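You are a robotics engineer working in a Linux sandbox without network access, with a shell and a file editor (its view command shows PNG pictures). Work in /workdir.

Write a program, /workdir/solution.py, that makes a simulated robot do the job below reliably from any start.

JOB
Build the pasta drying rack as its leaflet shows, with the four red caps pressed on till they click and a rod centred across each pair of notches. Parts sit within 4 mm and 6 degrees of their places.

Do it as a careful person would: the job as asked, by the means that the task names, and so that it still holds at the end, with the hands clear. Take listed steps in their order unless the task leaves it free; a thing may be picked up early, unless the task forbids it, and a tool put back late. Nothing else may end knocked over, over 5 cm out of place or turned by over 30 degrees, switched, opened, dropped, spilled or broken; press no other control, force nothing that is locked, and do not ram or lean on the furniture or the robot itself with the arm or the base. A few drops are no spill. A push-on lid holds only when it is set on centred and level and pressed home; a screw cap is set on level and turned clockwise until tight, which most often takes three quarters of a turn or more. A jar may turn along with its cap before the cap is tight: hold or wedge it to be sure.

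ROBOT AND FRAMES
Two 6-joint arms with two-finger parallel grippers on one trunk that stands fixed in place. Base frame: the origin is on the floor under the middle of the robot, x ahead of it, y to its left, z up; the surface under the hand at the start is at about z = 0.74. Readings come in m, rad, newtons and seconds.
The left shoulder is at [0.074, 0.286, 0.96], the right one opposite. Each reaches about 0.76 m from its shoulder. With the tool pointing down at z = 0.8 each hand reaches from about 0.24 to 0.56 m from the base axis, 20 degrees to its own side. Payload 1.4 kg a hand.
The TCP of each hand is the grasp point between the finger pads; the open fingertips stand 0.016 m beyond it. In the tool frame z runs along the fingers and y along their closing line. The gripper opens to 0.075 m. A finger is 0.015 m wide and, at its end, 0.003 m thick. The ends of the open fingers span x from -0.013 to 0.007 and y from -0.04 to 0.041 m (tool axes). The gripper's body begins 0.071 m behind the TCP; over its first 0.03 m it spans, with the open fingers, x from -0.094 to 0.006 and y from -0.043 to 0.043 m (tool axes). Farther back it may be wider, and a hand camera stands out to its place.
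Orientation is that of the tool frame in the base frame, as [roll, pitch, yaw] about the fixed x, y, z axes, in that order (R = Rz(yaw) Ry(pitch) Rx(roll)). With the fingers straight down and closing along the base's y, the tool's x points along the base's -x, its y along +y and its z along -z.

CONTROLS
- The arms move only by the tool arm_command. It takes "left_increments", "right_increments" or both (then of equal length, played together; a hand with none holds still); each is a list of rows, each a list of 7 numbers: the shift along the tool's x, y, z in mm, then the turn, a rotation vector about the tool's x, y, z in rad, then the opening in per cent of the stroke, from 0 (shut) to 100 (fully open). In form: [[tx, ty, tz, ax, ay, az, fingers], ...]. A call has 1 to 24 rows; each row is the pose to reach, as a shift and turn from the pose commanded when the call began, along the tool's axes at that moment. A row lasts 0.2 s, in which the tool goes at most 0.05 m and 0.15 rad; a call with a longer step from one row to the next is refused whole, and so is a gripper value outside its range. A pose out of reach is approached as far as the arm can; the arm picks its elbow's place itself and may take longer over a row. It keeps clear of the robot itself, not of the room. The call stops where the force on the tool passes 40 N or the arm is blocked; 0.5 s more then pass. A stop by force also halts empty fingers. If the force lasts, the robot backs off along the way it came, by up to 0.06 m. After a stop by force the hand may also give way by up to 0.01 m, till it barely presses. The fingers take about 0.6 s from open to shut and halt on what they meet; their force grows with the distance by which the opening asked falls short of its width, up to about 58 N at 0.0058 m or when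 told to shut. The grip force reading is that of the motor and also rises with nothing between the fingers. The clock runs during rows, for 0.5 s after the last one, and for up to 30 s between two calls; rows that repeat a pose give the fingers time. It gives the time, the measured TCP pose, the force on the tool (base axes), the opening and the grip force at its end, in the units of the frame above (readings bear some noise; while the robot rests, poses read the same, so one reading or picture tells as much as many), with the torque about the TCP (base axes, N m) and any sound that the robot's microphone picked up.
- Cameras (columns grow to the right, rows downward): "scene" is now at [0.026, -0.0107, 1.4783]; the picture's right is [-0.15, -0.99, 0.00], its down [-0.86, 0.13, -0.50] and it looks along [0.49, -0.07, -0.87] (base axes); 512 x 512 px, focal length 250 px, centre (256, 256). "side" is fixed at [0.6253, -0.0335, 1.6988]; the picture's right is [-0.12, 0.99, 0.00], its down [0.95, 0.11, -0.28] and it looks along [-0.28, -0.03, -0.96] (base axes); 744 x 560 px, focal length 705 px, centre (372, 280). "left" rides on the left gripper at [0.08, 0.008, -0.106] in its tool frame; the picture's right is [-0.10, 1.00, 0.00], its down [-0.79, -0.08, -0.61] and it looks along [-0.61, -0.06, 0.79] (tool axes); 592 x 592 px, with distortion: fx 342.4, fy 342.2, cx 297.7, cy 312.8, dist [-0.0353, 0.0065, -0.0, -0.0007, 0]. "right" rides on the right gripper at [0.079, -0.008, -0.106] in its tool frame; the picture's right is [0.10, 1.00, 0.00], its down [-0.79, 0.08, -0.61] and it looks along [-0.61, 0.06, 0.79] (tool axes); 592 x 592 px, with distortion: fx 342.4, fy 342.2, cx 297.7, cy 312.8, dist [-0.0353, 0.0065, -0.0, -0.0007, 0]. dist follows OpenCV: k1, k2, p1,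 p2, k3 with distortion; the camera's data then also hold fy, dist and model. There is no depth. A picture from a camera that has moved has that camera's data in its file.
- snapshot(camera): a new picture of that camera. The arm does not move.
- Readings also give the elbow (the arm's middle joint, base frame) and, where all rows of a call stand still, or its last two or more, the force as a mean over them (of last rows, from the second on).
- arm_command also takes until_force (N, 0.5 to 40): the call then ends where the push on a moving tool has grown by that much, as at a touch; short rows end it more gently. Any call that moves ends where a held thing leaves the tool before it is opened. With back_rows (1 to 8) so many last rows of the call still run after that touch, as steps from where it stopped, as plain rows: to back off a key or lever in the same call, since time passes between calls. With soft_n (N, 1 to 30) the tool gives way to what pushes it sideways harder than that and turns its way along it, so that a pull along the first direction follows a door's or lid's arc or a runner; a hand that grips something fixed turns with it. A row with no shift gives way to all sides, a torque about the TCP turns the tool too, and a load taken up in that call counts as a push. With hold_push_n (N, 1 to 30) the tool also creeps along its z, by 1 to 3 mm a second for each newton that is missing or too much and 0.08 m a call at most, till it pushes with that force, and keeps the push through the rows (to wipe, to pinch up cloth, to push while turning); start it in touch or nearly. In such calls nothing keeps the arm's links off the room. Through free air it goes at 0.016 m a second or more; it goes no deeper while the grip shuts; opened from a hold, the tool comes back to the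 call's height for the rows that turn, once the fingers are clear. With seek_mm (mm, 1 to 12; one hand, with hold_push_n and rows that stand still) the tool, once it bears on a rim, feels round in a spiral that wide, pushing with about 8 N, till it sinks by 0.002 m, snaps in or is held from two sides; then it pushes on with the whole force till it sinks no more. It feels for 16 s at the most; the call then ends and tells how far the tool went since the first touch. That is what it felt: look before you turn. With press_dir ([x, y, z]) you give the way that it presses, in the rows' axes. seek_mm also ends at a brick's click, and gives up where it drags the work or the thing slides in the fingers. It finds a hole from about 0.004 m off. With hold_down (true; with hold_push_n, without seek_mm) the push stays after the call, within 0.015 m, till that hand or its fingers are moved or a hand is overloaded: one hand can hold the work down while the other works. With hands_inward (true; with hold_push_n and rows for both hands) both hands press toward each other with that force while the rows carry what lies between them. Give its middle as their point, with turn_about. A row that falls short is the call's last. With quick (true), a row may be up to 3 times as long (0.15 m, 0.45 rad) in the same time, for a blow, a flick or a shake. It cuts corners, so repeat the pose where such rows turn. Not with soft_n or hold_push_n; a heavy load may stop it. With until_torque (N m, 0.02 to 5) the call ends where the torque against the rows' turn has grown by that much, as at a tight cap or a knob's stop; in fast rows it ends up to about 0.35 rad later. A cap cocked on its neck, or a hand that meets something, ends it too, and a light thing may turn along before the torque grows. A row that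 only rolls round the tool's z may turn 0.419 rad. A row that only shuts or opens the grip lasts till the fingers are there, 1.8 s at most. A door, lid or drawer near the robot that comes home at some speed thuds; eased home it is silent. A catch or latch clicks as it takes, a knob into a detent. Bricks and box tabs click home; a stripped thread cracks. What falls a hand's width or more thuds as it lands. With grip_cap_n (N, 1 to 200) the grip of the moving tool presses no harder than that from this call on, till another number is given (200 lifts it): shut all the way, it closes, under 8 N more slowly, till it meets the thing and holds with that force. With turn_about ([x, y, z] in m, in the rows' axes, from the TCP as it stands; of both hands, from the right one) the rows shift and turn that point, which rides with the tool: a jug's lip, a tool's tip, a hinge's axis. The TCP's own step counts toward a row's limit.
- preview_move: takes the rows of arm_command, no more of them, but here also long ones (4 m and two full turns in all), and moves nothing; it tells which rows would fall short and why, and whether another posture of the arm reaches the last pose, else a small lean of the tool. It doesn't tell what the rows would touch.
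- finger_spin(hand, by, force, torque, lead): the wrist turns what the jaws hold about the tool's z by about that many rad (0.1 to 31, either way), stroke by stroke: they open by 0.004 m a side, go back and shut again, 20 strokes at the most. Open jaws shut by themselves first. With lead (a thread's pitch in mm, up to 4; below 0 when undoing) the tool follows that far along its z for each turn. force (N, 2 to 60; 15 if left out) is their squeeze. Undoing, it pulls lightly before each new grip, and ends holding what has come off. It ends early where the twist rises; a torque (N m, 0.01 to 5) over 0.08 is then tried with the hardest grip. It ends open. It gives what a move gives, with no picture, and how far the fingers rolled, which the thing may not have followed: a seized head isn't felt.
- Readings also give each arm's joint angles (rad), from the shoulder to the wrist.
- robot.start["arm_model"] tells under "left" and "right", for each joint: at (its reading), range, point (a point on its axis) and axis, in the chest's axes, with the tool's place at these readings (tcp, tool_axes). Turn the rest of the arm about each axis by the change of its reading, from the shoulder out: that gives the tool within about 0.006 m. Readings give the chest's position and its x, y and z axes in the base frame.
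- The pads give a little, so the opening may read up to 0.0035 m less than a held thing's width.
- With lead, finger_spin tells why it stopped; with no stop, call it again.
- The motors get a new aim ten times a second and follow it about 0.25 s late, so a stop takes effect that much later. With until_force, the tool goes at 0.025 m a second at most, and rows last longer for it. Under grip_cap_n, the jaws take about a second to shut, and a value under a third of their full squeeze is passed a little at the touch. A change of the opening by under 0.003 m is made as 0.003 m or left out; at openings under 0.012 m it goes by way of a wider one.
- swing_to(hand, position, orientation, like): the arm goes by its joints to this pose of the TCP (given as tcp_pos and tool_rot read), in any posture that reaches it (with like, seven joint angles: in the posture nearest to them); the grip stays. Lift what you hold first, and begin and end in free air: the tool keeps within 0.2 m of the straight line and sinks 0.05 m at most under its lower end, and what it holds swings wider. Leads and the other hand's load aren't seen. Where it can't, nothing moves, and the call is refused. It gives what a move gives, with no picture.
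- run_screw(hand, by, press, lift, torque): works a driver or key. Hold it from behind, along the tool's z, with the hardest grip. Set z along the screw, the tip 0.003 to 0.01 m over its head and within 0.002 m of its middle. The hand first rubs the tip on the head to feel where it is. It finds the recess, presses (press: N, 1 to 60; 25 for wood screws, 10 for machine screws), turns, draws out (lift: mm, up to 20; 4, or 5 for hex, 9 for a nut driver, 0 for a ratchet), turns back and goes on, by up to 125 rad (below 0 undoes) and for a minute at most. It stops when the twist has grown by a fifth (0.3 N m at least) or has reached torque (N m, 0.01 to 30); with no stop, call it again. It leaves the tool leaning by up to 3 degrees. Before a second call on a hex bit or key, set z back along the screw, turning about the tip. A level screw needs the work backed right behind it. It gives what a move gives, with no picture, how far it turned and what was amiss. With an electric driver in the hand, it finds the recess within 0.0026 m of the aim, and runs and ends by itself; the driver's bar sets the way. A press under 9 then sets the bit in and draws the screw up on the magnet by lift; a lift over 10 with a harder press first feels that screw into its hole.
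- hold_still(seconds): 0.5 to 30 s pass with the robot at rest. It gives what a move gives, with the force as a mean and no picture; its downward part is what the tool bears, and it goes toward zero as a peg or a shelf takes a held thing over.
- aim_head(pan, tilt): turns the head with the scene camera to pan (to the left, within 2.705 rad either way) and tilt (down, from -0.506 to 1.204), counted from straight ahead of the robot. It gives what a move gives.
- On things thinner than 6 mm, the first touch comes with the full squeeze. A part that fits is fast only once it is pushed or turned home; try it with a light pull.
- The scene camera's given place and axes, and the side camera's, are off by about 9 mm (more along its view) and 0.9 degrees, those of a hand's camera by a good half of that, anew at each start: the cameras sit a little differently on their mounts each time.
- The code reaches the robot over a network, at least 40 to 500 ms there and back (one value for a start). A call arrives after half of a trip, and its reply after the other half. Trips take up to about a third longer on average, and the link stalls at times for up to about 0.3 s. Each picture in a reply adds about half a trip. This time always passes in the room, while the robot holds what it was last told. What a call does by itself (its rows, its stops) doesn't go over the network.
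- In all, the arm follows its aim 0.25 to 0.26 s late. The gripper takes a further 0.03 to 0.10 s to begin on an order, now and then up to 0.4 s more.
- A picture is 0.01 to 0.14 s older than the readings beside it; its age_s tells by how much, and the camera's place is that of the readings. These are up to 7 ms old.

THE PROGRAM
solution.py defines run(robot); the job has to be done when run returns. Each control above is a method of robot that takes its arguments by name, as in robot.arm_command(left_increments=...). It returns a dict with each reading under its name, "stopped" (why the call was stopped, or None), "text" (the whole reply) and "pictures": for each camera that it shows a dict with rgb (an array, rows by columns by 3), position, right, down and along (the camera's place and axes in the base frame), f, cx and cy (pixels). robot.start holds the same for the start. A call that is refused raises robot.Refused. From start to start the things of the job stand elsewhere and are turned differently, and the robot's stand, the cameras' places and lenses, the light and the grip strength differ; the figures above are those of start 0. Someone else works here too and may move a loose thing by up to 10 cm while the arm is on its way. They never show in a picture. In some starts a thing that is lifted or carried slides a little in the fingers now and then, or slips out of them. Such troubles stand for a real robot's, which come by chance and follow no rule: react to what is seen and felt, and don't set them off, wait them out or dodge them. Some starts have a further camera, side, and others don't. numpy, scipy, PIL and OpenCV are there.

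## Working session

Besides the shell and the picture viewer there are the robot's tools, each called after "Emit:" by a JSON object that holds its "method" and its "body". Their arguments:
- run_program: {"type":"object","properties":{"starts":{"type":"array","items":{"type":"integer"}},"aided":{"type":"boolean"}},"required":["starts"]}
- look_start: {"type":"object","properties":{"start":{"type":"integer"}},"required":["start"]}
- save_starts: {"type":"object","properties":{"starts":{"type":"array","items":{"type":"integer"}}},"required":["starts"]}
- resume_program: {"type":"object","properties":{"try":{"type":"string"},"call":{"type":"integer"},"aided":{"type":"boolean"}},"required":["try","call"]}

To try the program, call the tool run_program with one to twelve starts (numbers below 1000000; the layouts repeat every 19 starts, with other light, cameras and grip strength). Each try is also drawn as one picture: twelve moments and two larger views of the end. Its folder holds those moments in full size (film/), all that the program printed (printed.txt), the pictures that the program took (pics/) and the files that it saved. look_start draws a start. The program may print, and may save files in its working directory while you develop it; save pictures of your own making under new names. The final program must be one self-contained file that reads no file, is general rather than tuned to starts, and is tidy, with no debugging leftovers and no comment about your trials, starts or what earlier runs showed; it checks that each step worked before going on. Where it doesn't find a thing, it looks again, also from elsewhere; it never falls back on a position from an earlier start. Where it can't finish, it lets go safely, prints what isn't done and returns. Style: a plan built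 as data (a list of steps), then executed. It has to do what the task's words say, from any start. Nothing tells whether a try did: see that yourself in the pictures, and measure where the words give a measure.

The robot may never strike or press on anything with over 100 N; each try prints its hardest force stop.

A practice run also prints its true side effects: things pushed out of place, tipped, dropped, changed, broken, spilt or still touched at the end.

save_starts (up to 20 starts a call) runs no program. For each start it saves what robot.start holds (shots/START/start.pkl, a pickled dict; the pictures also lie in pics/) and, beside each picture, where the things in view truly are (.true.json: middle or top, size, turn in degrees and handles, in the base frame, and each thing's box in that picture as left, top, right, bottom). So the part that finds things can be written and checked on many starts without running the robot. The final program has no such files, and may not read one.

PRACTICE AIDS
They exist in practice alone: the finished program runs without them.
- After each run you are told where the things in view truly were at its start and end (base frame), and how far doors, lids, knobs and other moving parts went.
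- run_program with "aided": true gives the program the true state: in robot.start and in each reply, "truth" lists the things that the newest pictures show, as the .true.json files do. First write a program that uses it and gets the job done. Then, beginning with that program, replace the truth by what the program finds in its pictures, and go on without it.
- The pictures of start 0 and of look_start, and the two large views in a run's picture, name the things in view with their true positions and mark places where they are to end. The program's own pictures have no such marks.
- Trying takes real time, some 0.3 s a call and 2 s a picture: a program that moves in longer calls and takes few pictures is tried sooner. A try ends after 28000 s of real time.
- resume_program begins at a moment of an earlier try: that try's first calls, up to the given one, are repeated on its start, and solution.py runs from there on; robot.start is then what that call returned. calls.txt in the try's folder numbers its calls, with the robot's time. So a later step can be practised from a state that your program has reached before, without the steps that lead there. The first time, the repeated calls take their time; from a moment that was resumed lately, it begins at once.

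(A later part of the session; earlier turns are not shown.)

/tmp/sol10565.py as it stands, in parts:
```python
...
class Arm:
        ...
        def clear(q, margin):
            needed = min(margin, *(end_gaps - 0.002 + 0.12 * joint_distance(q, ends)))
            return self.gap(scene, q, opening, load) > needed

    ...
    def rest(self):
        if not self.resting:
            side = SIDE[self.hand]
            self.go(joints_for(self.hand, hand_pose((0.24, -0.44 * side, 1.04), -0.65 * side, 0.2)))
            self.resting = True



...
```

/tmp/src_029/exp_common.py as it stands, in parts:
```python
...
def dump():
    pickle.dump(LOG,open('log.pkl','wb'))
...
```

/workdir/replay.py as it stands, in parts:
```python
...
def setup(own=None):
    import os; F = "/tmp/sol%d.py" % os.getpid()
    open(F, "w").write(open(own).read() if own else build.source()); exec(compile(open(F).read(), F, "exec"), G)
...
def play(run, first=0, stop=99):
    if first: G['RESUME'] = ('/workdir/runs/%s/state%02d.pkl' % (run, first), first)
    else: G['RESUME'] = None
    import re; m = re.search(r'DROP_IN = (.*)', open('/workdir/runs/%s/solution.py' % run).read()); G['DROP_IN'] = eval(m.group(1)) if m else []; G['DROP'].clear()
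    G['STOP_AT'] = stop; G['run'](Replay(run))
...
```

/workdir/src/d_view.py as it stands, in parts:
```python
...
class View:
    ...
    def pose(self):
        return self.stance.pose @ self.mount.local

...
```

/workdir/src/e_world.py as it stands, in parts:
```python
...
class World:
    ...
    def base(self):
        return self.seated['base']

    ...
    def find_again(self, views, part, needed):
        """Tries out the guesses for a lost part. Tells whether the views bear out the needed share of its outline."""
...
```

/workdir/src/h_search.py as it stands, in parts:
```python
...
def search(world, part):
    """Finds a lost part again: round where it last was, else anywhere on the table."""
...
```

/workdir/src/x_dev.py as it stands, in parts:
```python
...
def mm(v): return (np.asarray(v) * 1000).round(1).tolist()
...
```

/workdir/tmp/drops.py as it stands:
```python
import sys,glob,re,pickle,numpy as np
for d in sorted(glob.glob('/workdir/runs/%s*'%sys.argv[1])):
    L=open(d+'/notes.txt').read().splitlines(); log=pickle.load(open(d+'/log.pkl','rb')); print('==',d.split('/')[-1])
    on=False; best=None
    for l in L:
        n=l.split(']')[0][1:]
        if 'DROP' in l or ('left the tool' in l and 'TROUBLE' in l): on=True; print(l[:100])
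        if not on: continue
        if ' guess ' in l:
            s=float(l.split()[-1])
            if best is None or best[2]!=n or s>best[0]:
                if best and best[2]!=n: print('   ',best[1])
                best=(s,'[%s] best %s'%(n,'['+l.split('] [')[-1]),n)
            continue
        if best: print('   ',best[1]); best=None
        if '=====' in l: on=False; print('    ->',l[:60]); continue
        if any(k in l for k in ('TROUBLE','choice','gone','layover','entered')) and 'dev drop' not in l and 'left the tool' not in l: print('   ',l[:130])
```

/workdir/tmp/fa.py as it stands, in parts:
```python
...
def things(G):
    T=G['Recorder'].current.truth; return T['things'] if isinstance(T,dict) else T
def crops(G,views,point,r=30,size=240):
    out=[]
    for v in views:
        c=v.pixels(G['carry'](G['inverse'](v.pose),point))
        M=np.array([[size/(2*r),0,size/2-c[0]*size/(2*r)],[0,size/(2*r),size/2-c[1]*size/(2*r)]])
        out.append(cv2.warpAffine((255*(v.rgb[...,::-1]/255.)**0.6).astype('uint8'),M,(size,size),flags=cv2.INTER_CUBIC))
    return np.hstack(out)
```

```bash
cd /workdir; cat > tmp/grab.py <<'E'
"""grab.py RUN STEP N : keeps the state at the find_again with call count N for the present source"""
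import sys,pickle; sys.path.insert(0,'/workdir/tmp'); sys.path.insert(0,'/workdir'); import fa,replay,numpy as np
run,step,n=sys.argv[1],int(sys.argv[2]),int(sys.argv[3])
replay.setup(); G=replay.G; G['note']=lambda *a:None; got=[]
af=G['World'].add_furniture
def f(self,views):
    af(self,views); got.append((self.furniture[2][1],self.ours)); raise G['Halt']()
G['World'].add_furniture=f; replay.play(run,0,1)
replay.G.clear(); replay.G['__name__']='sol'
G,W,views,part=fa.at(run,step,n)
names=G['named'](); ids={id(v):k for k,v in names.items()}; ids[id(G['Recorder'].current)]='robot'
class P(pickle.Pickler):
    def persistent_id(self,o): return ids.get(id(o))
P(open('/workdir/tmp/case_%s_%d.pkl'%(run,n),'wb')).dump((W,views,part,fa.things(G),got[0]))
print(run,n,len(views),part.kind.name)
E
cat > tmp/case.py <<'E'
import sys,os,pickle; sys.path.insert(0,'/workdir'); import replay,numpy as np
def load(run,n):
    if 'World' not in replay.G: replay.setup()
    G=replay.G; names=G['named']()
    class U(pickle.Unpickler):
        def persistent_load(self,k): return None if k=='robot' else names[k]
    W,views,part,T,(leaf,ours)=U(open('/workdir/tmp/case_%s_%d.pkl'%(run,n),'rb')).load()
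    W.furniture[2]=(G['LEAFLET'],leaf); W.ours=ours
    for p in W.parts+W.lost: p.__dict__.setdefault('fallen',p.__dict__.get('dropped',False))
    G['note']=lambda *a:print(*a)
    return G,W,views,part,T
E
python3 tmp/drops.py 031 | cut -c1-150 | head -150
```

```text
== 031_start57
[114] DROP post [507.8, -180.0, 779.6] opening 0.0166
    [125] TROUBLE fit the far right post the post does not sit right
    [127]  choice right -0.33 [506.1, -179.6, 771.3] tilt 20 spin 0.00
    -> [143] ===== 5 fit the near left post clock 228.8 cpu 71.19
[273] DROP rail [330.3, -84.5, 783.9] opening 0
    [284] best [318.8, -81.8, 739.8, -0.9, -29.5, 32.4] 0.8997
    [284]  choice right -1.13 [318.8, -81.8, 739.8] tilt 12 spin 0.00
    [308]   entered [[0.5, -0.6, 26.7], [0.9, -0.6, 28.3]]
    -> [316] ===== 9 fit the far left cap clock 470.2 cpu 112.4
[372] DROP cap [450.6, -231.3, 988.5] opening 0
    [383] best [436.3, -238.6, 758.7, -29.0, 3115.1, 4.0] 0.9925
    [383]  choice right -0.39 [597.2, -210.4, 740.6] tilt 28 spin 0.70
    [413]   entered [[-0.4, -0.0, 3.3], [-0.4, 0.0, 3.3]]
    -> [420] ===== 11 fit the near left cap clock 643.5 cpu 142.7
== 031_start58
[162] DROP post [438.4, -187.8, 811.5] opening 0.0164
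    [193]   entered [[-11.9, -6.8, 24.9], [-9.7, -5.8, 24.9]]
    [201]   entered [[0.2, -0.3, 12.1], [0.1, -0.3, 12.1]]
    -> [207] ===== 7 fit the far rail clock 301.5 cpu 95.01
[281] DROP rail [389.7, -80.8, 915.7] opening 0
    [292] best [388.0, -81.7, 740.2, -0.7, 7.1, -2.2] 0.9269
    [292]  choice right -0.91 [388.0, -81.7, 740.2] tilt 20 spin 0.00
    [319]   entered [[-0.4, -0.1, 23.8], [-0.4, -0.1, 25.8]]
    -> [328] ===== 9 fit the far left cap clock 466.6 cpu 121.9
[349] DROP cap [400.0, -203.1, 979.3] opening 0
    [362] best [336.0, -240.8, 740.2, -0.4, 0.0, -0.0] 1
    [362]  choice left -0.58 [336.0, -240.8, 740.2] tilt 44 spin 5.59
    [390]   entered [[1.4, -0.7, 2.5], [1.4, -0.7, 2.5]]
    -> [398] ===== 10 fit the far right cap clock 588.2 cpu 144.2
[681] DROP rod [363.2, 129.3, 930.4] opening 0
    [695] best [677.1, -113.1, 789.4, 481.8, 1672.3, -452.7] 0.8
    [695]  choice right -3.07 [677.1, -113.1, 789.4] tilt 12 spin 1.22
    [696] TROUBLE fit the rod 4 the right arm finds no clear way
    [696]  choice right -3.07 [677.1, -113.1, 789.4] tilt 12 spin 1.22
    [696] TROUBLE fit the rod 4 the right arm finds no clear way
    [696]  choice right -3.07 [677.1, -113.1, 789.4] tilt 12 spin 1.22
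    [696] TROUBLE fit the rod 4 the right arm finds no clear way
    [696]  choice right -3.07 [677.1, -113.1, 789.4] tilt 12 spin 1.22
    [696] TROUBLE fit the rod 4 the right arm finds no clear way
    -> [696] ===== 21 end clock 1007 cpu 250.8
== 031_start59
[87] DROP post [521.0, 28.0, 817.8] opening 0
    [101] best [471.6, -8.1, 778.4, 550.5, -1508.1, 567.6] 0.8156
    [101]  choice left -1.72 [471.6, -8.1, 778.4] tilt 52 spin 3.32
    [125]   entered [[10.2, -6.2, 22.2], [8.8, -5.4, 22.2]]
    [131]   entered [[7.4, -3.9, 22.0], [6.3, -3.4, 22.0]]
    [143]   entered [[6.5, -3.9, 22.0], [5.5, -3.3, 22.0]]
    [149]   entered [[11.5, -7.3, 22.1], [10.2, -6.5, 22.0]]
    [163]   entered [[6.3, -1.8, 21.9], [5.3, -1.4, 21.9]]
    [189]   entered [[5.8, -6.1, 22.0], [4.7, -5.7, 22.0]]
    [203]   entered [[2.7, -1.7, 21.9], [1.7, -1.0, 21.9]]
    [213]   entered [[12.8, -7.6, 21.9], [11.7, -7.1, 21.9]]
    [214] TROUBLE fit the far left post the post does not go in
    [228]   entered [[6.7, -3.9, 21.7], [5.9, -3.5, 21.7]]
    [238]   entered [[7.7, -4.3, 21.7], [6.7, -3.8, 21.6]]
    [246]   entered [[5.7, -3.6, 22.0], [4.7, -3.0, 22.0]]
    [252]   entered [[10.9, -6.2, 22.0], [9.7, -5.6, 21.9]]
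    [260]   entered [[10.1, -3.5, 21.9], [8.9, -2.9, 21.9]]
    [270]   entered [[4.7, -7.1, 21.9], [3.9, -6.4, 21.9]]
    [280]   entered [[-2.1, 4.5, 10.4], [-2.2, 4.4, 10.4]]
    -> [286] ===== 4 fit the far right post clock 374.9 cpu 119.1
[451] DROP rail [262.0, 8.7, 862.4] opening 0
    [464] best [265.3, 35.1, 740.1, 0.7, 0.9, -334.3] 0.8849
    [464]  layover right -1.08 [265.3, 35.1, 740.1] tilt -4 spin 0.00 [328.3, -96.5, 740.5]
    [495]  choice right -0.90 [327.0, -96.8, 740.6] tilt 16 spin 0.00
    [520]   entered [[-1.1, -0.7, 21.6], [-0.9, -0.8, 20.4]]
    -> [527] ===== 9 fit the far left cap clock 724 cpu 174.7
[590] DROP cap [493.4, -224.9, 975.8] opening 0
    [602] best [425.9, -235.5, 751.1, -1889.2, 473.0, 1976.4] 0.832
    [611] best [426.4, -235.8, 750.5, -1906.1, 599.1, 1933.2] 0.7714
    [631] best [385.4, 285.5, 752.5, -8.7, 3112.5, 107.8] 0.9535
    [631]  choice right -0.36 [253.4, -291.1, 740.2] tilt 20 spin 1.22
    [681]   entered [[0.7, 0.4, 2.1], [0.7, 0.4, 2.1]]
    -> [688] ===== 11 fit the near left cap clock 1017 cpu 265.7
== 031_start60
[323] DROP rail [459.8, -38.4, 947.1] opening 0
    [334] best [691.2, -151.6, 763.3, -89.0, -11.8, -190.1] 0.4155
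    [344] best [679.9, -150.8, 773.4, 73.6, 1526.5, -111.9] 0.4025
    [363] best [690.5, -152.5, 763.0, -27.8, 19.1, -128.5] 0.3869
    [378] best [690.2, -151.9, 764.1, -28.6, -80.5, -121.6] 0.376
    [378] TROUBLE fit the near rail a rail is not found again
    [389] best [677.8, -148.0, 775.6, 84.3, 1578.9, -187.7] 0.4433
    [399] best [688.6, -150.2, 765.7, -84.5, -11.3, -193.3] 0.4262
    [418] best [692.5, -152.8, 760.9, -60.7, -11.2, -168.1] 0.4313
    [433] best [681.0, -150.1, 772.9, 85.2, 1596.8, -120.5] 0.4184
    [433] TROUBLE fit the near rail a rail is not found again
    [444] best [683.0, -147.8, 774.8, 96.7, 1542.5, -197.0] 0.397
    [454] best [687.5, -150.0, 766.8, -38.6, -4.9, -137.6] 0.4018
    [473] best [677.7, -147.6, 776.4, 74.9, 1606.6, -92.1] 0.3608
    [489] best [691.2, -151.4, 763.7, -39.6, -57.2, -144.5] 0.385
    [489] TROUBLE fit the near rail a rail is not found again
    [500] best [676.9, -148.9, 776.8, 71.9, 1597.3, -159.4] 0.3569
    [510] best [684.6, -148.6, 767.3, -48.3, -33.9, -132.8] 0.3569
    [529] best [689.0, -151.5, 763.8, -88.9, 27.5, -201.2] 0.3972
    [544] best [689.7, -151.3, 765.2, -20.9, -40.2, -140.8] 0.3753
    [544] TROUBLE fit the near rail a rail is not found again
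    -> [545] ===== 21 end clock 1133 cpu 504.5
== 031_start61
[196] DROP post [542.8, -285.6, 816.3] opening 0
    [208] best [568.9, -284.6, 771.1, 3.7, 1719.6, 75.6] 0.7973
    [208] TROUBLE fit the near right post no arm can bring a post there
    [210] TROUBLE fit the near right post no arm can bring a post there
    [212] TROUBLE fit the near right post no arm can bring a post there
    [214] TROUBLE fit the near right post no arm can bring a post there
    -> [215] ===== 21 end clock 397.2 cpu 90.87
== 031_start62
[211] DROP post [436.1, 93.1, 812.5] opening 0
    [224] best [439.1, 231.9, 777.2, 1292.4, -1211.1, 1195.5] 0.4944
    [234] best [439.2, 90.9, 777.8, -1222.4, 1223.0, 1185.8] 0.738
    [234]  choice left -1.47 [439.2, 90.9, 777.8] tilt 52 spin 0.00
    [260]   entered [[-2.5, 1.6, 19.2], [-1.6, 1.2, 19.2]]
    [272]   entered [[8.1, -5.5, 21.2], [7.0, -4.9, 21.2]]
    [296]   entered [[9.4, -4.7, 21.2], [8.1, -4.1, 21.2]]
    [318]   entered [[10.5, -5.6, 21.1], [9.1, -5.0, 21.0]]
    [336]   entered [[10.7, -3.3, 21.2], [9.6, -2.5, 21.2]]
    [344]   entered [[8.0, -6.3, 21.1], [6.8, -5.6, 21.1]]
    [358]   entered [[7.1, -3.0, 21.0], [5.8, -2.4, 21.0]]
    [368]   entered [[13.5, -7.9, 21.2], [12.3, -7.3, 21.2]]
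    [369] TROUBLE fit the near left post the post does not go in
    [388]   entered [[8.9, -5.1, 21.1], [7.8, -4.3, 21.1]]
    [406]   entered [[7.8, -4.0, 21.2], [6.8, -3.7, 21.1]]
    [414]   entered [[-2.2, 2.0, 11.1], [-2.0, 1.9, 11.1]]
    -> [420] ===== 6 fit the near right post clock 541.7 cpu 150.4
[538] DROP rail [370.3, -17.3, 856.2] opening 0
    [549] best [350.5, -32.4, 740.1, -0.3, -0.9, -57.8] 0.9015
    [549]  choice right -0.99 [350.5, -32.4, 740.1] tilt 28 spin 0.00
    [579]   entered [[-1.0, -1.8, 22.6], [-0.5, -1.8, 21.5]]
    -> [586] ===== 9 fit the far left cap clock 776.4 cpu 193.7
[619] DROP cap [471.3, -18.3, 972.8] opening 0
    [633] best [376.3, 352.1, 735.3, 1.1, -35.2, 56.1] 0.9067
    [633]  choice left -0.58 [376.3, 352.1, 735.3] tilt 32 spin 0.00
    [660]   entered [[4.1, -1.6, 10.3], [3.8, -1.5, 10.3]]
    [670]   entered [[2.3, -1.7, 10.6], [2.1, -1.7, 10.6]]
    [678]   entered [[0.5, -0.8, 10.5], [0.2, -0.7, 10.5]]
    [688]   entered [[2.3, -1.4, 10.6], [1.8, -1.1, 10.6]]
    [700]   entered [[2.3, 1.6, 10.4], [1.9, 1.8, 10.4]]
    [708]   entered [[3.2, -4.0, 10.2], [2.9, -3.9, 10.2]]
    [718]   entered [[0.2, -0.1, 6.9], [-0.0, 0.1, 6.9]]
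    [727] TROUBLE fit the far left cap the cap is not seen in its seat
    [738] best [532.8, 76.7, 777.1, -1695.3, 811.0, 1691.1] 0.8152
    [748] best [532.9, 76.1, 777.5, -1667.8, 808.0, 1675.3] 0.6498
    [763] best [533.8, 76.2, 778.3, -1736.3, 807.6, 1702.6] 0.6314
    [782] best [654.4, 439.9, 766.6, -1434.4, 645.9, 1915.9] 0.6398
    [782] TROUBLE fit the far left cap a cap is not found again
    [793] best [532.9, 90.7, 781.2, 1879.0, 682.0, -1683.5] 0.6023
    [802] best [647.4, 446.4, 760.3, 108.0, 167.6, -52.1] 0.6408
    [817] best [629.2, 558.5, 770.1, -32.9, 1627.1, -19.1] 0.675
    [836] best [648.9, 443.7, 778.9, -59.1, -3009.5, -190.3] 0.6605
    [836] TROUBLE fit the far left cap a cap is not found again
```

```bash
cd /workdir; export OMP_NUM_THREADS=1; python3 tmp/drops.py 031 | cut -c1-150 | sed -n '150,400p' | grep -v entered | awk '/^==/{c=0} {c++; if(c<32)print}'; (python3 tmp/grab.py 031_start57 10 383; python3 tmp/grab.py 031_start59 10 602; python3 tmp/grab.py 031_start66 9 491;  python3 tmp/grab.py 031_start61 6 208) 2>&1 | tail -8 & (python3 tmp/grab.py 031_start60 8 334; python3 tmp/grab.py 031_start58 16 695; python3 tmp/grab.py 031_start64 2 138; python3 tmp/grab.py 031_start62 9 633) 2>&1 | tail -8; wait
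```

```text
    [836] TROUBLE fit the far left cap a cap is not found again
    [847] best [536.0, 75.3, 775.2, -1696.8, 715.8, 1789.2] 0.6569
    [857] best [650.1, 444.7, 778.7, -22.6, -2984.5, -95.3] 0.6442
    [872] best [646.5, 443.0, 780.8, 52.5, -2947.9, -79.9] 0.6385
    [891] best [642.4, 440.3, 771.1, -728.0, 1570.3, 593.9] 0.6031
    [891] TROUBLE fit the far left cap a cap is not found again
    -> [892] ===== 21 end clock 1548 cpu 578
== 031_start63
[230] DROP post [426.1, -128.7, 885.5] opening 0
    [242] best [437.9, -174.9, 782.4, -128.8, -1654.5, -113.4] 0.8548
    [242]  choice left -1.95 [437.9, -174.9, 782.4] tilt -46 spin 0.00
    -> [347] ===== 6 fit the near right post clock 577 cpu 126.7
[441] DROP rail [340.4, -111.3, 867.3] opening 0
    [452] best [338.9, -109.0, 739.7, 0.7, -40.4, 74.3] 0.9075
    [452]  choice right -1.15 [338.9, -109.0, 739.7] tilt 28 spin 0.00
    -> [488] ===== 8 fit the near rail clock 846.4 cpu 173.1
[622] DROP cap [586.3, -353.9, 783.3] opening 0
    [633] best [584.9, -379.1, 740.3, 2.0, -0.5, 0.0] 1
    [633]  choice right -0.35 [584.9, -379.1, 740.3] tilt 24 spin 6.11
    -> [665] ===== 12 fit the near right cap clock 1166 cpu 220.2
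[872] DROP rod [451.4, 143.0, 945.6] opening 0
    [883] best [435.1, 111.4, 757.8, 245.6, 1491.8, -197.4] 0.7829
    [883]  choice left -0.69 [435.1, 111.4, 757.8] tilt 16 spin 0.00
    -> [918] ===== 18 fit the rod 6 clock 1625 cpu 315.6
== 031_start64
[78] TROUBLE bring the rails within reach the right arm was stopped: stopped in row 15 (right hand):
    [88] best [323.0, -52.8, 740.0, 0.5, 0.5, -23.8] 0.8793
    [88]  layover right -0.89 [323.0, -52.8, 740.0] tilt 4 spin 0.00 [396.6, -83.9, 767.9]
    [112]  layover right -1.23 [234.5, 7.3, 740.1] tilt -12 spin 0.00 [252.8, -77.5, 739.9]
[128] TROUBLE bring the rails within reach the right arm was stopped: stopped in row 1 (right hand):
    [138] best [320.3, -74.3, 752.4, -4.1, -1664.3, 2.4] 0.7945
    [149] best [320.1, -74.5, 752.5, -3.6, -1675.7, 3.4] 0.8103
    -> [149] ===== 3 fit the far left post clock 281.5 cpu 142.3
[268] DROP post [461.1, -191.3, 820.7] opening 0
    [279] best [247.7, 519.8, 751.3, 1037.0, -1033.7, 1199.9] 0.45
    [288] best [246.7, 514.5, 754.1, 1025.7, -1061.6, 1235.4] 0.45
    [307] best [242.5, 394.0, 779.2, -1409.7, 1329.6, 1039.1] 0.4149
    [322] best [243.4, 412.3, 771.0, -1382.9, 1348.6, 1088.0] 0.3558
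    [322] TROUBLE fit the far right post a post is not found again
    [333] best [484.8, 334.4, 747.3, 833.9, -1249.0, 942.7] 0.4388
    [342] best [427.9, 199.9, 765.5, -988.3, 1477.0, 871.0] 0.4592
    [361] best [242.7, 395.1, 779.5, -1365.3, 1387.2, 1096.7] 0.629
    [361]  choice left -1.73 [242.7, 395.1, 779.5] tilt 78 spin 0.00
    [364] TROUBLE fit the far right post the post is not where it was
    [374] best [474.2, 41.5, 944.9, -504.9, -1367.5, -545.0] 0.4219
    [384] best [481.5, 35.0, 947.1, -543.3, -1563.1, -540.9] 0.298
    [400] best [241.9, 404.3, 780.1, -1374.7, 1386.7, 1091.1] 0.1748
    [419] best [245.7, 395.1, 780.9, -1395.5, 1379.2, 1133.3] 0.1546
    [419] TROUBLE fit the far right post a post is not found again
    [430] best [480.0, 36.3, 935.9, -415.6, -1366.2, -622.1] 0.4561
    [440] best [484.9, 39.3, 945.3, -545.7, -1579.3, -518.8] 0.3131
    [457] best [238.5, 398.0, 780.9, -1340.9, 1393.3, 1115.3] 0.137
    [476] best [248.2, 398.7, 783.7, -1373.5, 1449.2, 1142.7] 0.1531
    [476] TROUBLE fit the far right post a post is not found again
    -> [477] ===== 21 end clock 1060 cpu 428.1
== 031_start65
[121] DROP post [484.4, -91.6, 811.6] opening 0
    [133] best [631.9, -226.4, 750.8, -1147.3, 1241.7, 1124.7] 0.654
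    [143] best [632.9, -226.1, 749.8, -1144.6, 1243.9, 1135.0] 0.6031
    [162] best [632.7, -225.9, 750.0, -1141.2, 1255.1, 1133.8] 0.6168
    [162]  choice right -0.58 [595.5, -310.8, 767.3] tilt 32 spin 0.00
    -> [195] ===== 6 fit the near right post clock 366.4 cpu 126.1
== 031_start66
[112] DROP post [464.7, -127.7, 822.2] opening 0
    [123] best [541.7, -171.2, 771.0, -960.2, 1502.9, 812.5] 0.834
    [123]  choice left -4.24 [541.7, -171.2, 771.0] tilt 78 spin 5.59
    [142] TROUBLE fit the far right post something is in the way of the left hand
    [144]  choice left -4.38 [541.7, -171.2, 770.9] tilt 78 spin 5.76
    -> [246] ===== 5 fit the near left post clock 366 cpu 93.31
[350] DROP rail [355.2, -27.8, 859.9] opening 0
    [361] best [349.2, -33.1, 740.0, -2.0, -27.5, -70.2] 0.8956
    [361]  choice right -1.20 [349.2, -33.1, 740.0] tilt 36 spin 0.00
    -> [398] ===== 8 fit the near rail clock 597 cpu 128.5
[479] DROP cap [621.6, -98.9, 996.0] opening 0
    [491] best [586.3, -143.2, 753.1, 1314.7, 1268.7, -1268.1] 0.7833
    [500] best [585.0, -142.8, 754.5, 1328.4, 1235.2, -1235.1] 0.7791
    [520] best [586.0, -143.1, 753.3, 1341.6, 1294.7, -1218.7] 0.842
    [535] best [384.4, 345.0, 734.5, -1.2, -50.3, -13.5] 0.9826
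    [535]  choice left -0.61 [384.4, 345.0, 734.5] tilt 28 spin 0.00
    -> [575] ===== 10 fit the far right cap clock 958 cpu 278.8
[750] DROP rod [527.2, 200.4, 872.5] opening 0
    [761] best [527.9, 221.8, 758.1, 190.1, 1565.0, -142.0] 0.8947
    [761]  choice left -0.63 [527.9, 221.8, 758.1] tilt 16 spin 0.00
    -> [795] ===== 16 fit the rod 4 clock 1322 cpu 348.3
fit the far right cap: dev drop
031_start57 383 4 cap
fit the far right cap: dev drop
031_start59 602 4 cap
fit the far left cap: dev drop
031_start66 491 4 cap
fit the near right post: dev drop
031_start61 208 4 post
031_start60 334 4 rail
fit the rod 4: dev drop
031_start58 695 4 rod
bring the rails within reach: the right arm was stopped: stopped in row 15 (right hand): the held thing left the tool; the commanded pose is now the measured one
bring the rails within reach: the right arm was stopped: stopped in row 1 (right hand): the held thing left the tool; the commanded pose is now the measured one
031_start64 138 4 rail
fit the far left cap: dev drop
031_start62 633 4 cap
```

```bash
cd /workdir; export OMP_NUM_THREADS=1; cat > tmp/tc.py <<'E'
import sys,time; sys.path.insert(0,'/workdir/tmp'); import case,numpy as np,glob,re
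for f in sorted(glob.glob('/workdir/tmp/case_*.pkl')):
    run,n=re.search(r'case_(.*)_(\d+)\.pkl',f).groups()
    if sys.argv[1:] and not any(a in f for a in sys.argv[1:]): continue
    G,W,views,part,T=case.load(run,int(n)); mm=G['mm']; out=[]
    G['note']=lambda *a:out.append(a)
    t=time.process_time(); ok=W.find_again(views,part,0.74); t=time.process_time()-t
    gs=sorted([a for a in out if a[0].strip()=='guess'],key=lambda a:-a[-1])
    print('==',run,n,part.kind.name,ok,'%.1fs'%t,len(gs),'guesses; axis',part.pose[:3,2].round(2),'mid',mm(G['carry'](part.pose,part.shape.middle)))
    for a in gs[:3]: print('    ',a[1],a[2],round(a[3],2))
    tb=[x for x in T if x['name']=='rack base']
    M=G['shift'](*tb[0]['centre'][:2])@G['turn'](2,np.radians((tb[0]['yaw']+180)%180-90))@G['BASES'].rest@G['inverse'](W.base.pose) if tb else np.eye(4)
    for x in T:
        if part.kind.name in x['name']:
            c=G['carry'](G['inverse'](M),x['centre'])
            if min([np.linalg.norm(G['carry'](p.pose,p.shape.middle)-c) for p in W.parts if p is not part])>0.008: print('   truth',x['name'],mm(c),x.get('size'),x.get('yaw'))
    if ok and part.fallen:
        G['note']=lambda *a:print('   ',*a)
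        seat=next(s for s in G['seats_for'](part.kind) if s.name not in W.seated); goal=W.base.pose@seat.place
        t=time.process_time(); c=G['choose_flat_grasp'](W,part,part.pose,goal); print('   flat',round(c.score,2),'%.1fs'%(time.process_time()-t))
        t=time.process_time(); c,spot=G['choose_turnover'](W,part,goal); print('   turn',c and G['describe'](c),spot is not None and (mm(spot[:3,3]),spot[:3,2].round(2)),'%.1fs'%(time.process_time()-t))
E
python3 tmp/tc.py start57 start58 start59 start60 > tmp/a.txt 2>&1 & python3 tmp/tc.py start61 start62 start64 start66 > tmp/b.txt 2>&1; wait; cat tmp/a.txt tmp/b.txt
```

```text
== 031_start57 383 cap True 17.8s 54 guesses; axis [-0. -0.  1.] mid [437.7, -238.5, 750.3]
     [438.0, -238.0, 740.0, 0.0, 0.0, 0.0] [437.7, -238.5, 740.0, 0.4, -1.1, -0.1] 0.99
     [430.0, -238.0, 754.0, 0.0, 0.0, 0.0] [437.2, -238.5, 740.7, 0.9, -28.8, 22.3] 0.96
     [435.2, -232.8, 774.3, 2444.9, 1012.7, -1036.0] [437.4, -238.4, 759.2, -2968.4, -983.4, 149.1] 0.77
   truth post cap [438.4, -238.7, 750.1] [0.022, 0.022, 0.021] 42.0
   flat -inf 0.7s
      turnover 0 [np.float64(-3.0)]
   turn None False 1.4s
== 031_start58 695 rod True 9.3s 5 guesses; axis [ 1.    0.09 -0.  ] mid [350.4, 171.0, 757.2]
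     [350.0, 172.0, 760.0, -54.8, 1570.1, 54.8] [350.4, 171.0, 757.2, -41.8, 1573.9, 92.7] 0.78
     [352.0, 172.0, 758.0, -54.8, 1570.1, 54.8] [350.1, 171.1, 757.8, -67.6, 1569.6, 67.8] 0.76
     [414.0, -56.0, 774.0, -1157.6, 1241.4, 1157.6] [417.2, -62.2, 770.6, -1124.7, 1290.1, 1214.2] 0.38
   truth drying rod [349.6, 169.8, 758.7] [0.012, 0.19, 0.012] 96.0
   flat -1.93 1.2s
      turnover 59 [np.float64(-1.9), np.float64(-4.1), np.float64(-4.0), np.float64(-3.7), np.float64(-3.7), np.float64(-4.0), np.float64(-3.9)]
   turn None False 17.5s
== 031_start59 602 cap True 17.8s 53 guesses; axis [-0.9   0.43  0.05] mid [417.2, -230.2, 751.3]
     [419.2, -239.2, 764.9, -1760.0, 729.0, 1760.0] [426.4, -234.6, 750.8, -1952.3, 752.6, 2184.3] 0.79
     [422.3, -232.0, 764.9, -0.2, 0.0, 0.2] [426.3, -234.7, 751.0, -1888.4, 337.1, 1964.4] 0.77
     [401.8, -232.0, 764.9, 0.0, 1570.8, 0.0] [409.3, -227.2, 753.0, 121.5, 1674.1, -531.5] 0.73
   truth post cap [417.7, -229.9, 751.5] [0.022, 0.022, 0.021] 65.0
   flat -inf 1.1s
      turnover 0 [np.float64(-8.7)]
   turn None False 2.2s
== 031_start60 334 rail True 14.3s 14 guesses; axis [-0. -0.  1.] mid [455.8, -39.7, 779.1]
     [454.0, -37.2, 768.1, 0.5, -1.5, -214.2] [455.9, -39.7, 768.1, 0.6, -2.7, -239.0] 0.94
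     [467.6, -40.2, 768.1, 0.5, -1.5, -214.2] [455.8, -39.7, 768.1, 0.7, -2.9, -239.0] 0.93
     [481.3, -43.2, 768.1, 0.5, -1.5, -214.2] [455.7, -39.7, 768.2, 1.6, -0.3, -238.7] 0.93
   truth notched rail [456.4, -39.6, 779.1] [0.244, 0.02, 0.022] -102.0
   flat -2.86 0.0s
      turnover 10 [np.float64(3.1), np.float64(-5.5), np.float64(-5.5), np.float64(-5.6), np.float64(-5.6), np.float64(-5.6), np.float64(-5.6)]
   turn None False 0.7s
== 031_start61 208 post True 8.2s 3 guesses; axis [ 0.99  0.05 -0.15] mid [649.3, -280.9, 759.1]
     [558.5, -284.8, 763.0, -27.4, 1570.6, 27.4] [568.8, -284.7, 771.4, -84.8, 1719.8, -3.6] 0.77
     [721.5, -279.2, 763.0, 27.4, -1570.6, 27.4] [720.9, -277.5, 747.1, 34.2, -1406.1, 34.1] 0.63
     [542.9, -285.6, 816.2, -0.0, 6.1, -1.5] [543.5, -288.4, 807.7, 65.7, 55.7, 38.7] 0.15
   truth rack post [651.2, -278.7, 759.3] [0.018, 0.018, 0.205] -89.0
   flat -inf 0.8s
      turnover 24 [np.float64(-9.0), np.float64(-7.1), np.float64(-7.1), np.float64(-7.2), np.float64(-7.2), np.float64(-7.2), np.float64(-4.2)]
   turn right -1.35 [568.8, -284.7, 771.4] tilt 122 spin 0.00 ([289.5, -24.4, 748.7], array([0.51, 0.86, 0.  ])) 30.9s
== 031_start62 633 cap True 21.8s 52 guesses; axis [0.13 0.48 0.87] mid [372.5, 343.4, 752.6]
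     [368.0, 318.0, 754.0, 0.0, 0.0, 0.0] [371.2, 338.5, 743.7, -501.7, 143.4, 30.7] 0.81
     [378.3, 318.0, 764.9, -0.2, 0.0, 0.2] [384.0, 344.6, 750.6, -1970.2, -110.5, 2090.0] 0.78
     [373.2, 323.2, 774.3, 2444.9, 1012.7, -1036.0] [375.6, 345.1, 762.6, 2563.6, 1078.9, -468.7] 0.76
   flat -2.12 1.1s
      turnover 45 [np.float64(3.1), np.float64(-4.6), np.float64(-4.6), np.float64(-4.6), np.float64(-4.6), np.float64(-4.6), np.float64(-4.6)]
   turn None False 17.0s
== 031_start64 138 rail True 22.3s 23 guesses; axis [-0.  0.  1.] mid [309.4, -74.6, 750.9]
     [314.0, -70.0, 740.0, 0.0, 0.0, 0.0] [309.4, -74.6, 739.9, -0.7, -1.4, 0.3] 0.79
     [312.0, -72.0, 762.0, 0.0, 0.4, 0.0] [308.8, -74.2, 761.8, 4.5, 3078.7, -15.3] 0.78
     [323.0, -72.0, 750.0, 0.0, -1570.8, 0.0] [320.5, -74.1, 752.1, -5.7, -1713.6, 3.6] 0.77
   truth notched rail [309.6, -74.4, 750.9] [0.244, 0.02, 0.022] -90.0
   flat -inf 0.0s
      turnover 0 [np.float64(-3.0)]
   turn None False 0.0s
== 031_start66 491 cap True 21.6s 54 guesses; axis [-0.7   0.18 -0.69] mid [584.4, -152.7, 752.2]
     [593.2, -157.2, 760.3, -2444.9, 1012.7, 1036.0] [591.5, -154.5, 759.3, 2691.4, -902.9, -1207.1] 0.95
     [593.2, -146.8, 760.3, 2444.9, 1012.7, -1036.0] [591.9, -154.5, 759.3, -2406.2, -842.2, 899.9] 0.94
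     [595.4, -152.0, 760.3, -0.1, 0.0, 0.1] [591.8, -154.6, 759.2, -2696.0, -126.2, 1101.6] 0.93
   truth post cap [584.7, -152.7, 752.6] [0.022, 0.022, 0.021] 40.0
   flat -inf 1.1s
      turnover 3 [np.float64(-13.2), np.float64(-4.9), np.float64(-4.8), np.float64(-4.9), np.float64(-4.8), np.float64(-4.8), np.float64(-4.8)]
   turn right -1.87 [591.5, -154.5, 759.3] tilt -114 spin 2.44 ([327.1, -234.6, 751.0], array([-0.62,  0.78, -0.  ])) 18.6s
```

```bash
cd /workdir; export OMP_NUM_THREADS=1; cat > tmp/t.py <<'E'
import sys; sys.path.insert(0,'/workdir/tmp'); import case,fa,cv2,numpy as np
rows=[]
for run,n,pt,r in (('031_start62',633,[0.372,0.343,0.752],120),('031_start59',602,[0.417,-0.230,0.751],70),('031_start64',138,[0.3094,-0.0746,0.751],110)):
    G,W,views,part,T=case.load(run,n); rows.append(fa.crops(G,views,pt,r,360))
    print([(G['mm'](p[:3,3]),round(G['heading'](p[:2,0]),2)) for s,p in W.furniture], G['mm'](W.base.pose[:3,3]), G['heading'](W.base.pose[:2,0]))
cv2.imwrite('/workdir/tmp/m.png',np.vstack(rows))
E
python3 tmp/t.py
```

```text
[([467.7, -204.9, 767.3], np.float64(-0.04)), ([459.0, 228.1, 740.0], np.float64(0.04)), ([626.0, 12.0, 740.0], np.float64(0.21))] [481.0, -22.3, 767.9] -0.057240581443835425
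[([503.1, -265.2, 767.6], np.float64(0.07)), ([463.9, 147.8, 740.0], np.float64(-0.06)), ([676.0, -144.0, 740.0], np.float64(0.0))] [458.6, -83.0, 768.6] -0.04325839657708604
[([358.5, -268.5, 767.7], np.float64(0.11)), ([424.6, 156.0, 740.0], np.float64(0.1)), ([644.0, -46.0, 740.0], np.float64(0.03))] [411.6, -83.6, 767.9] 0.025353827576556912
```

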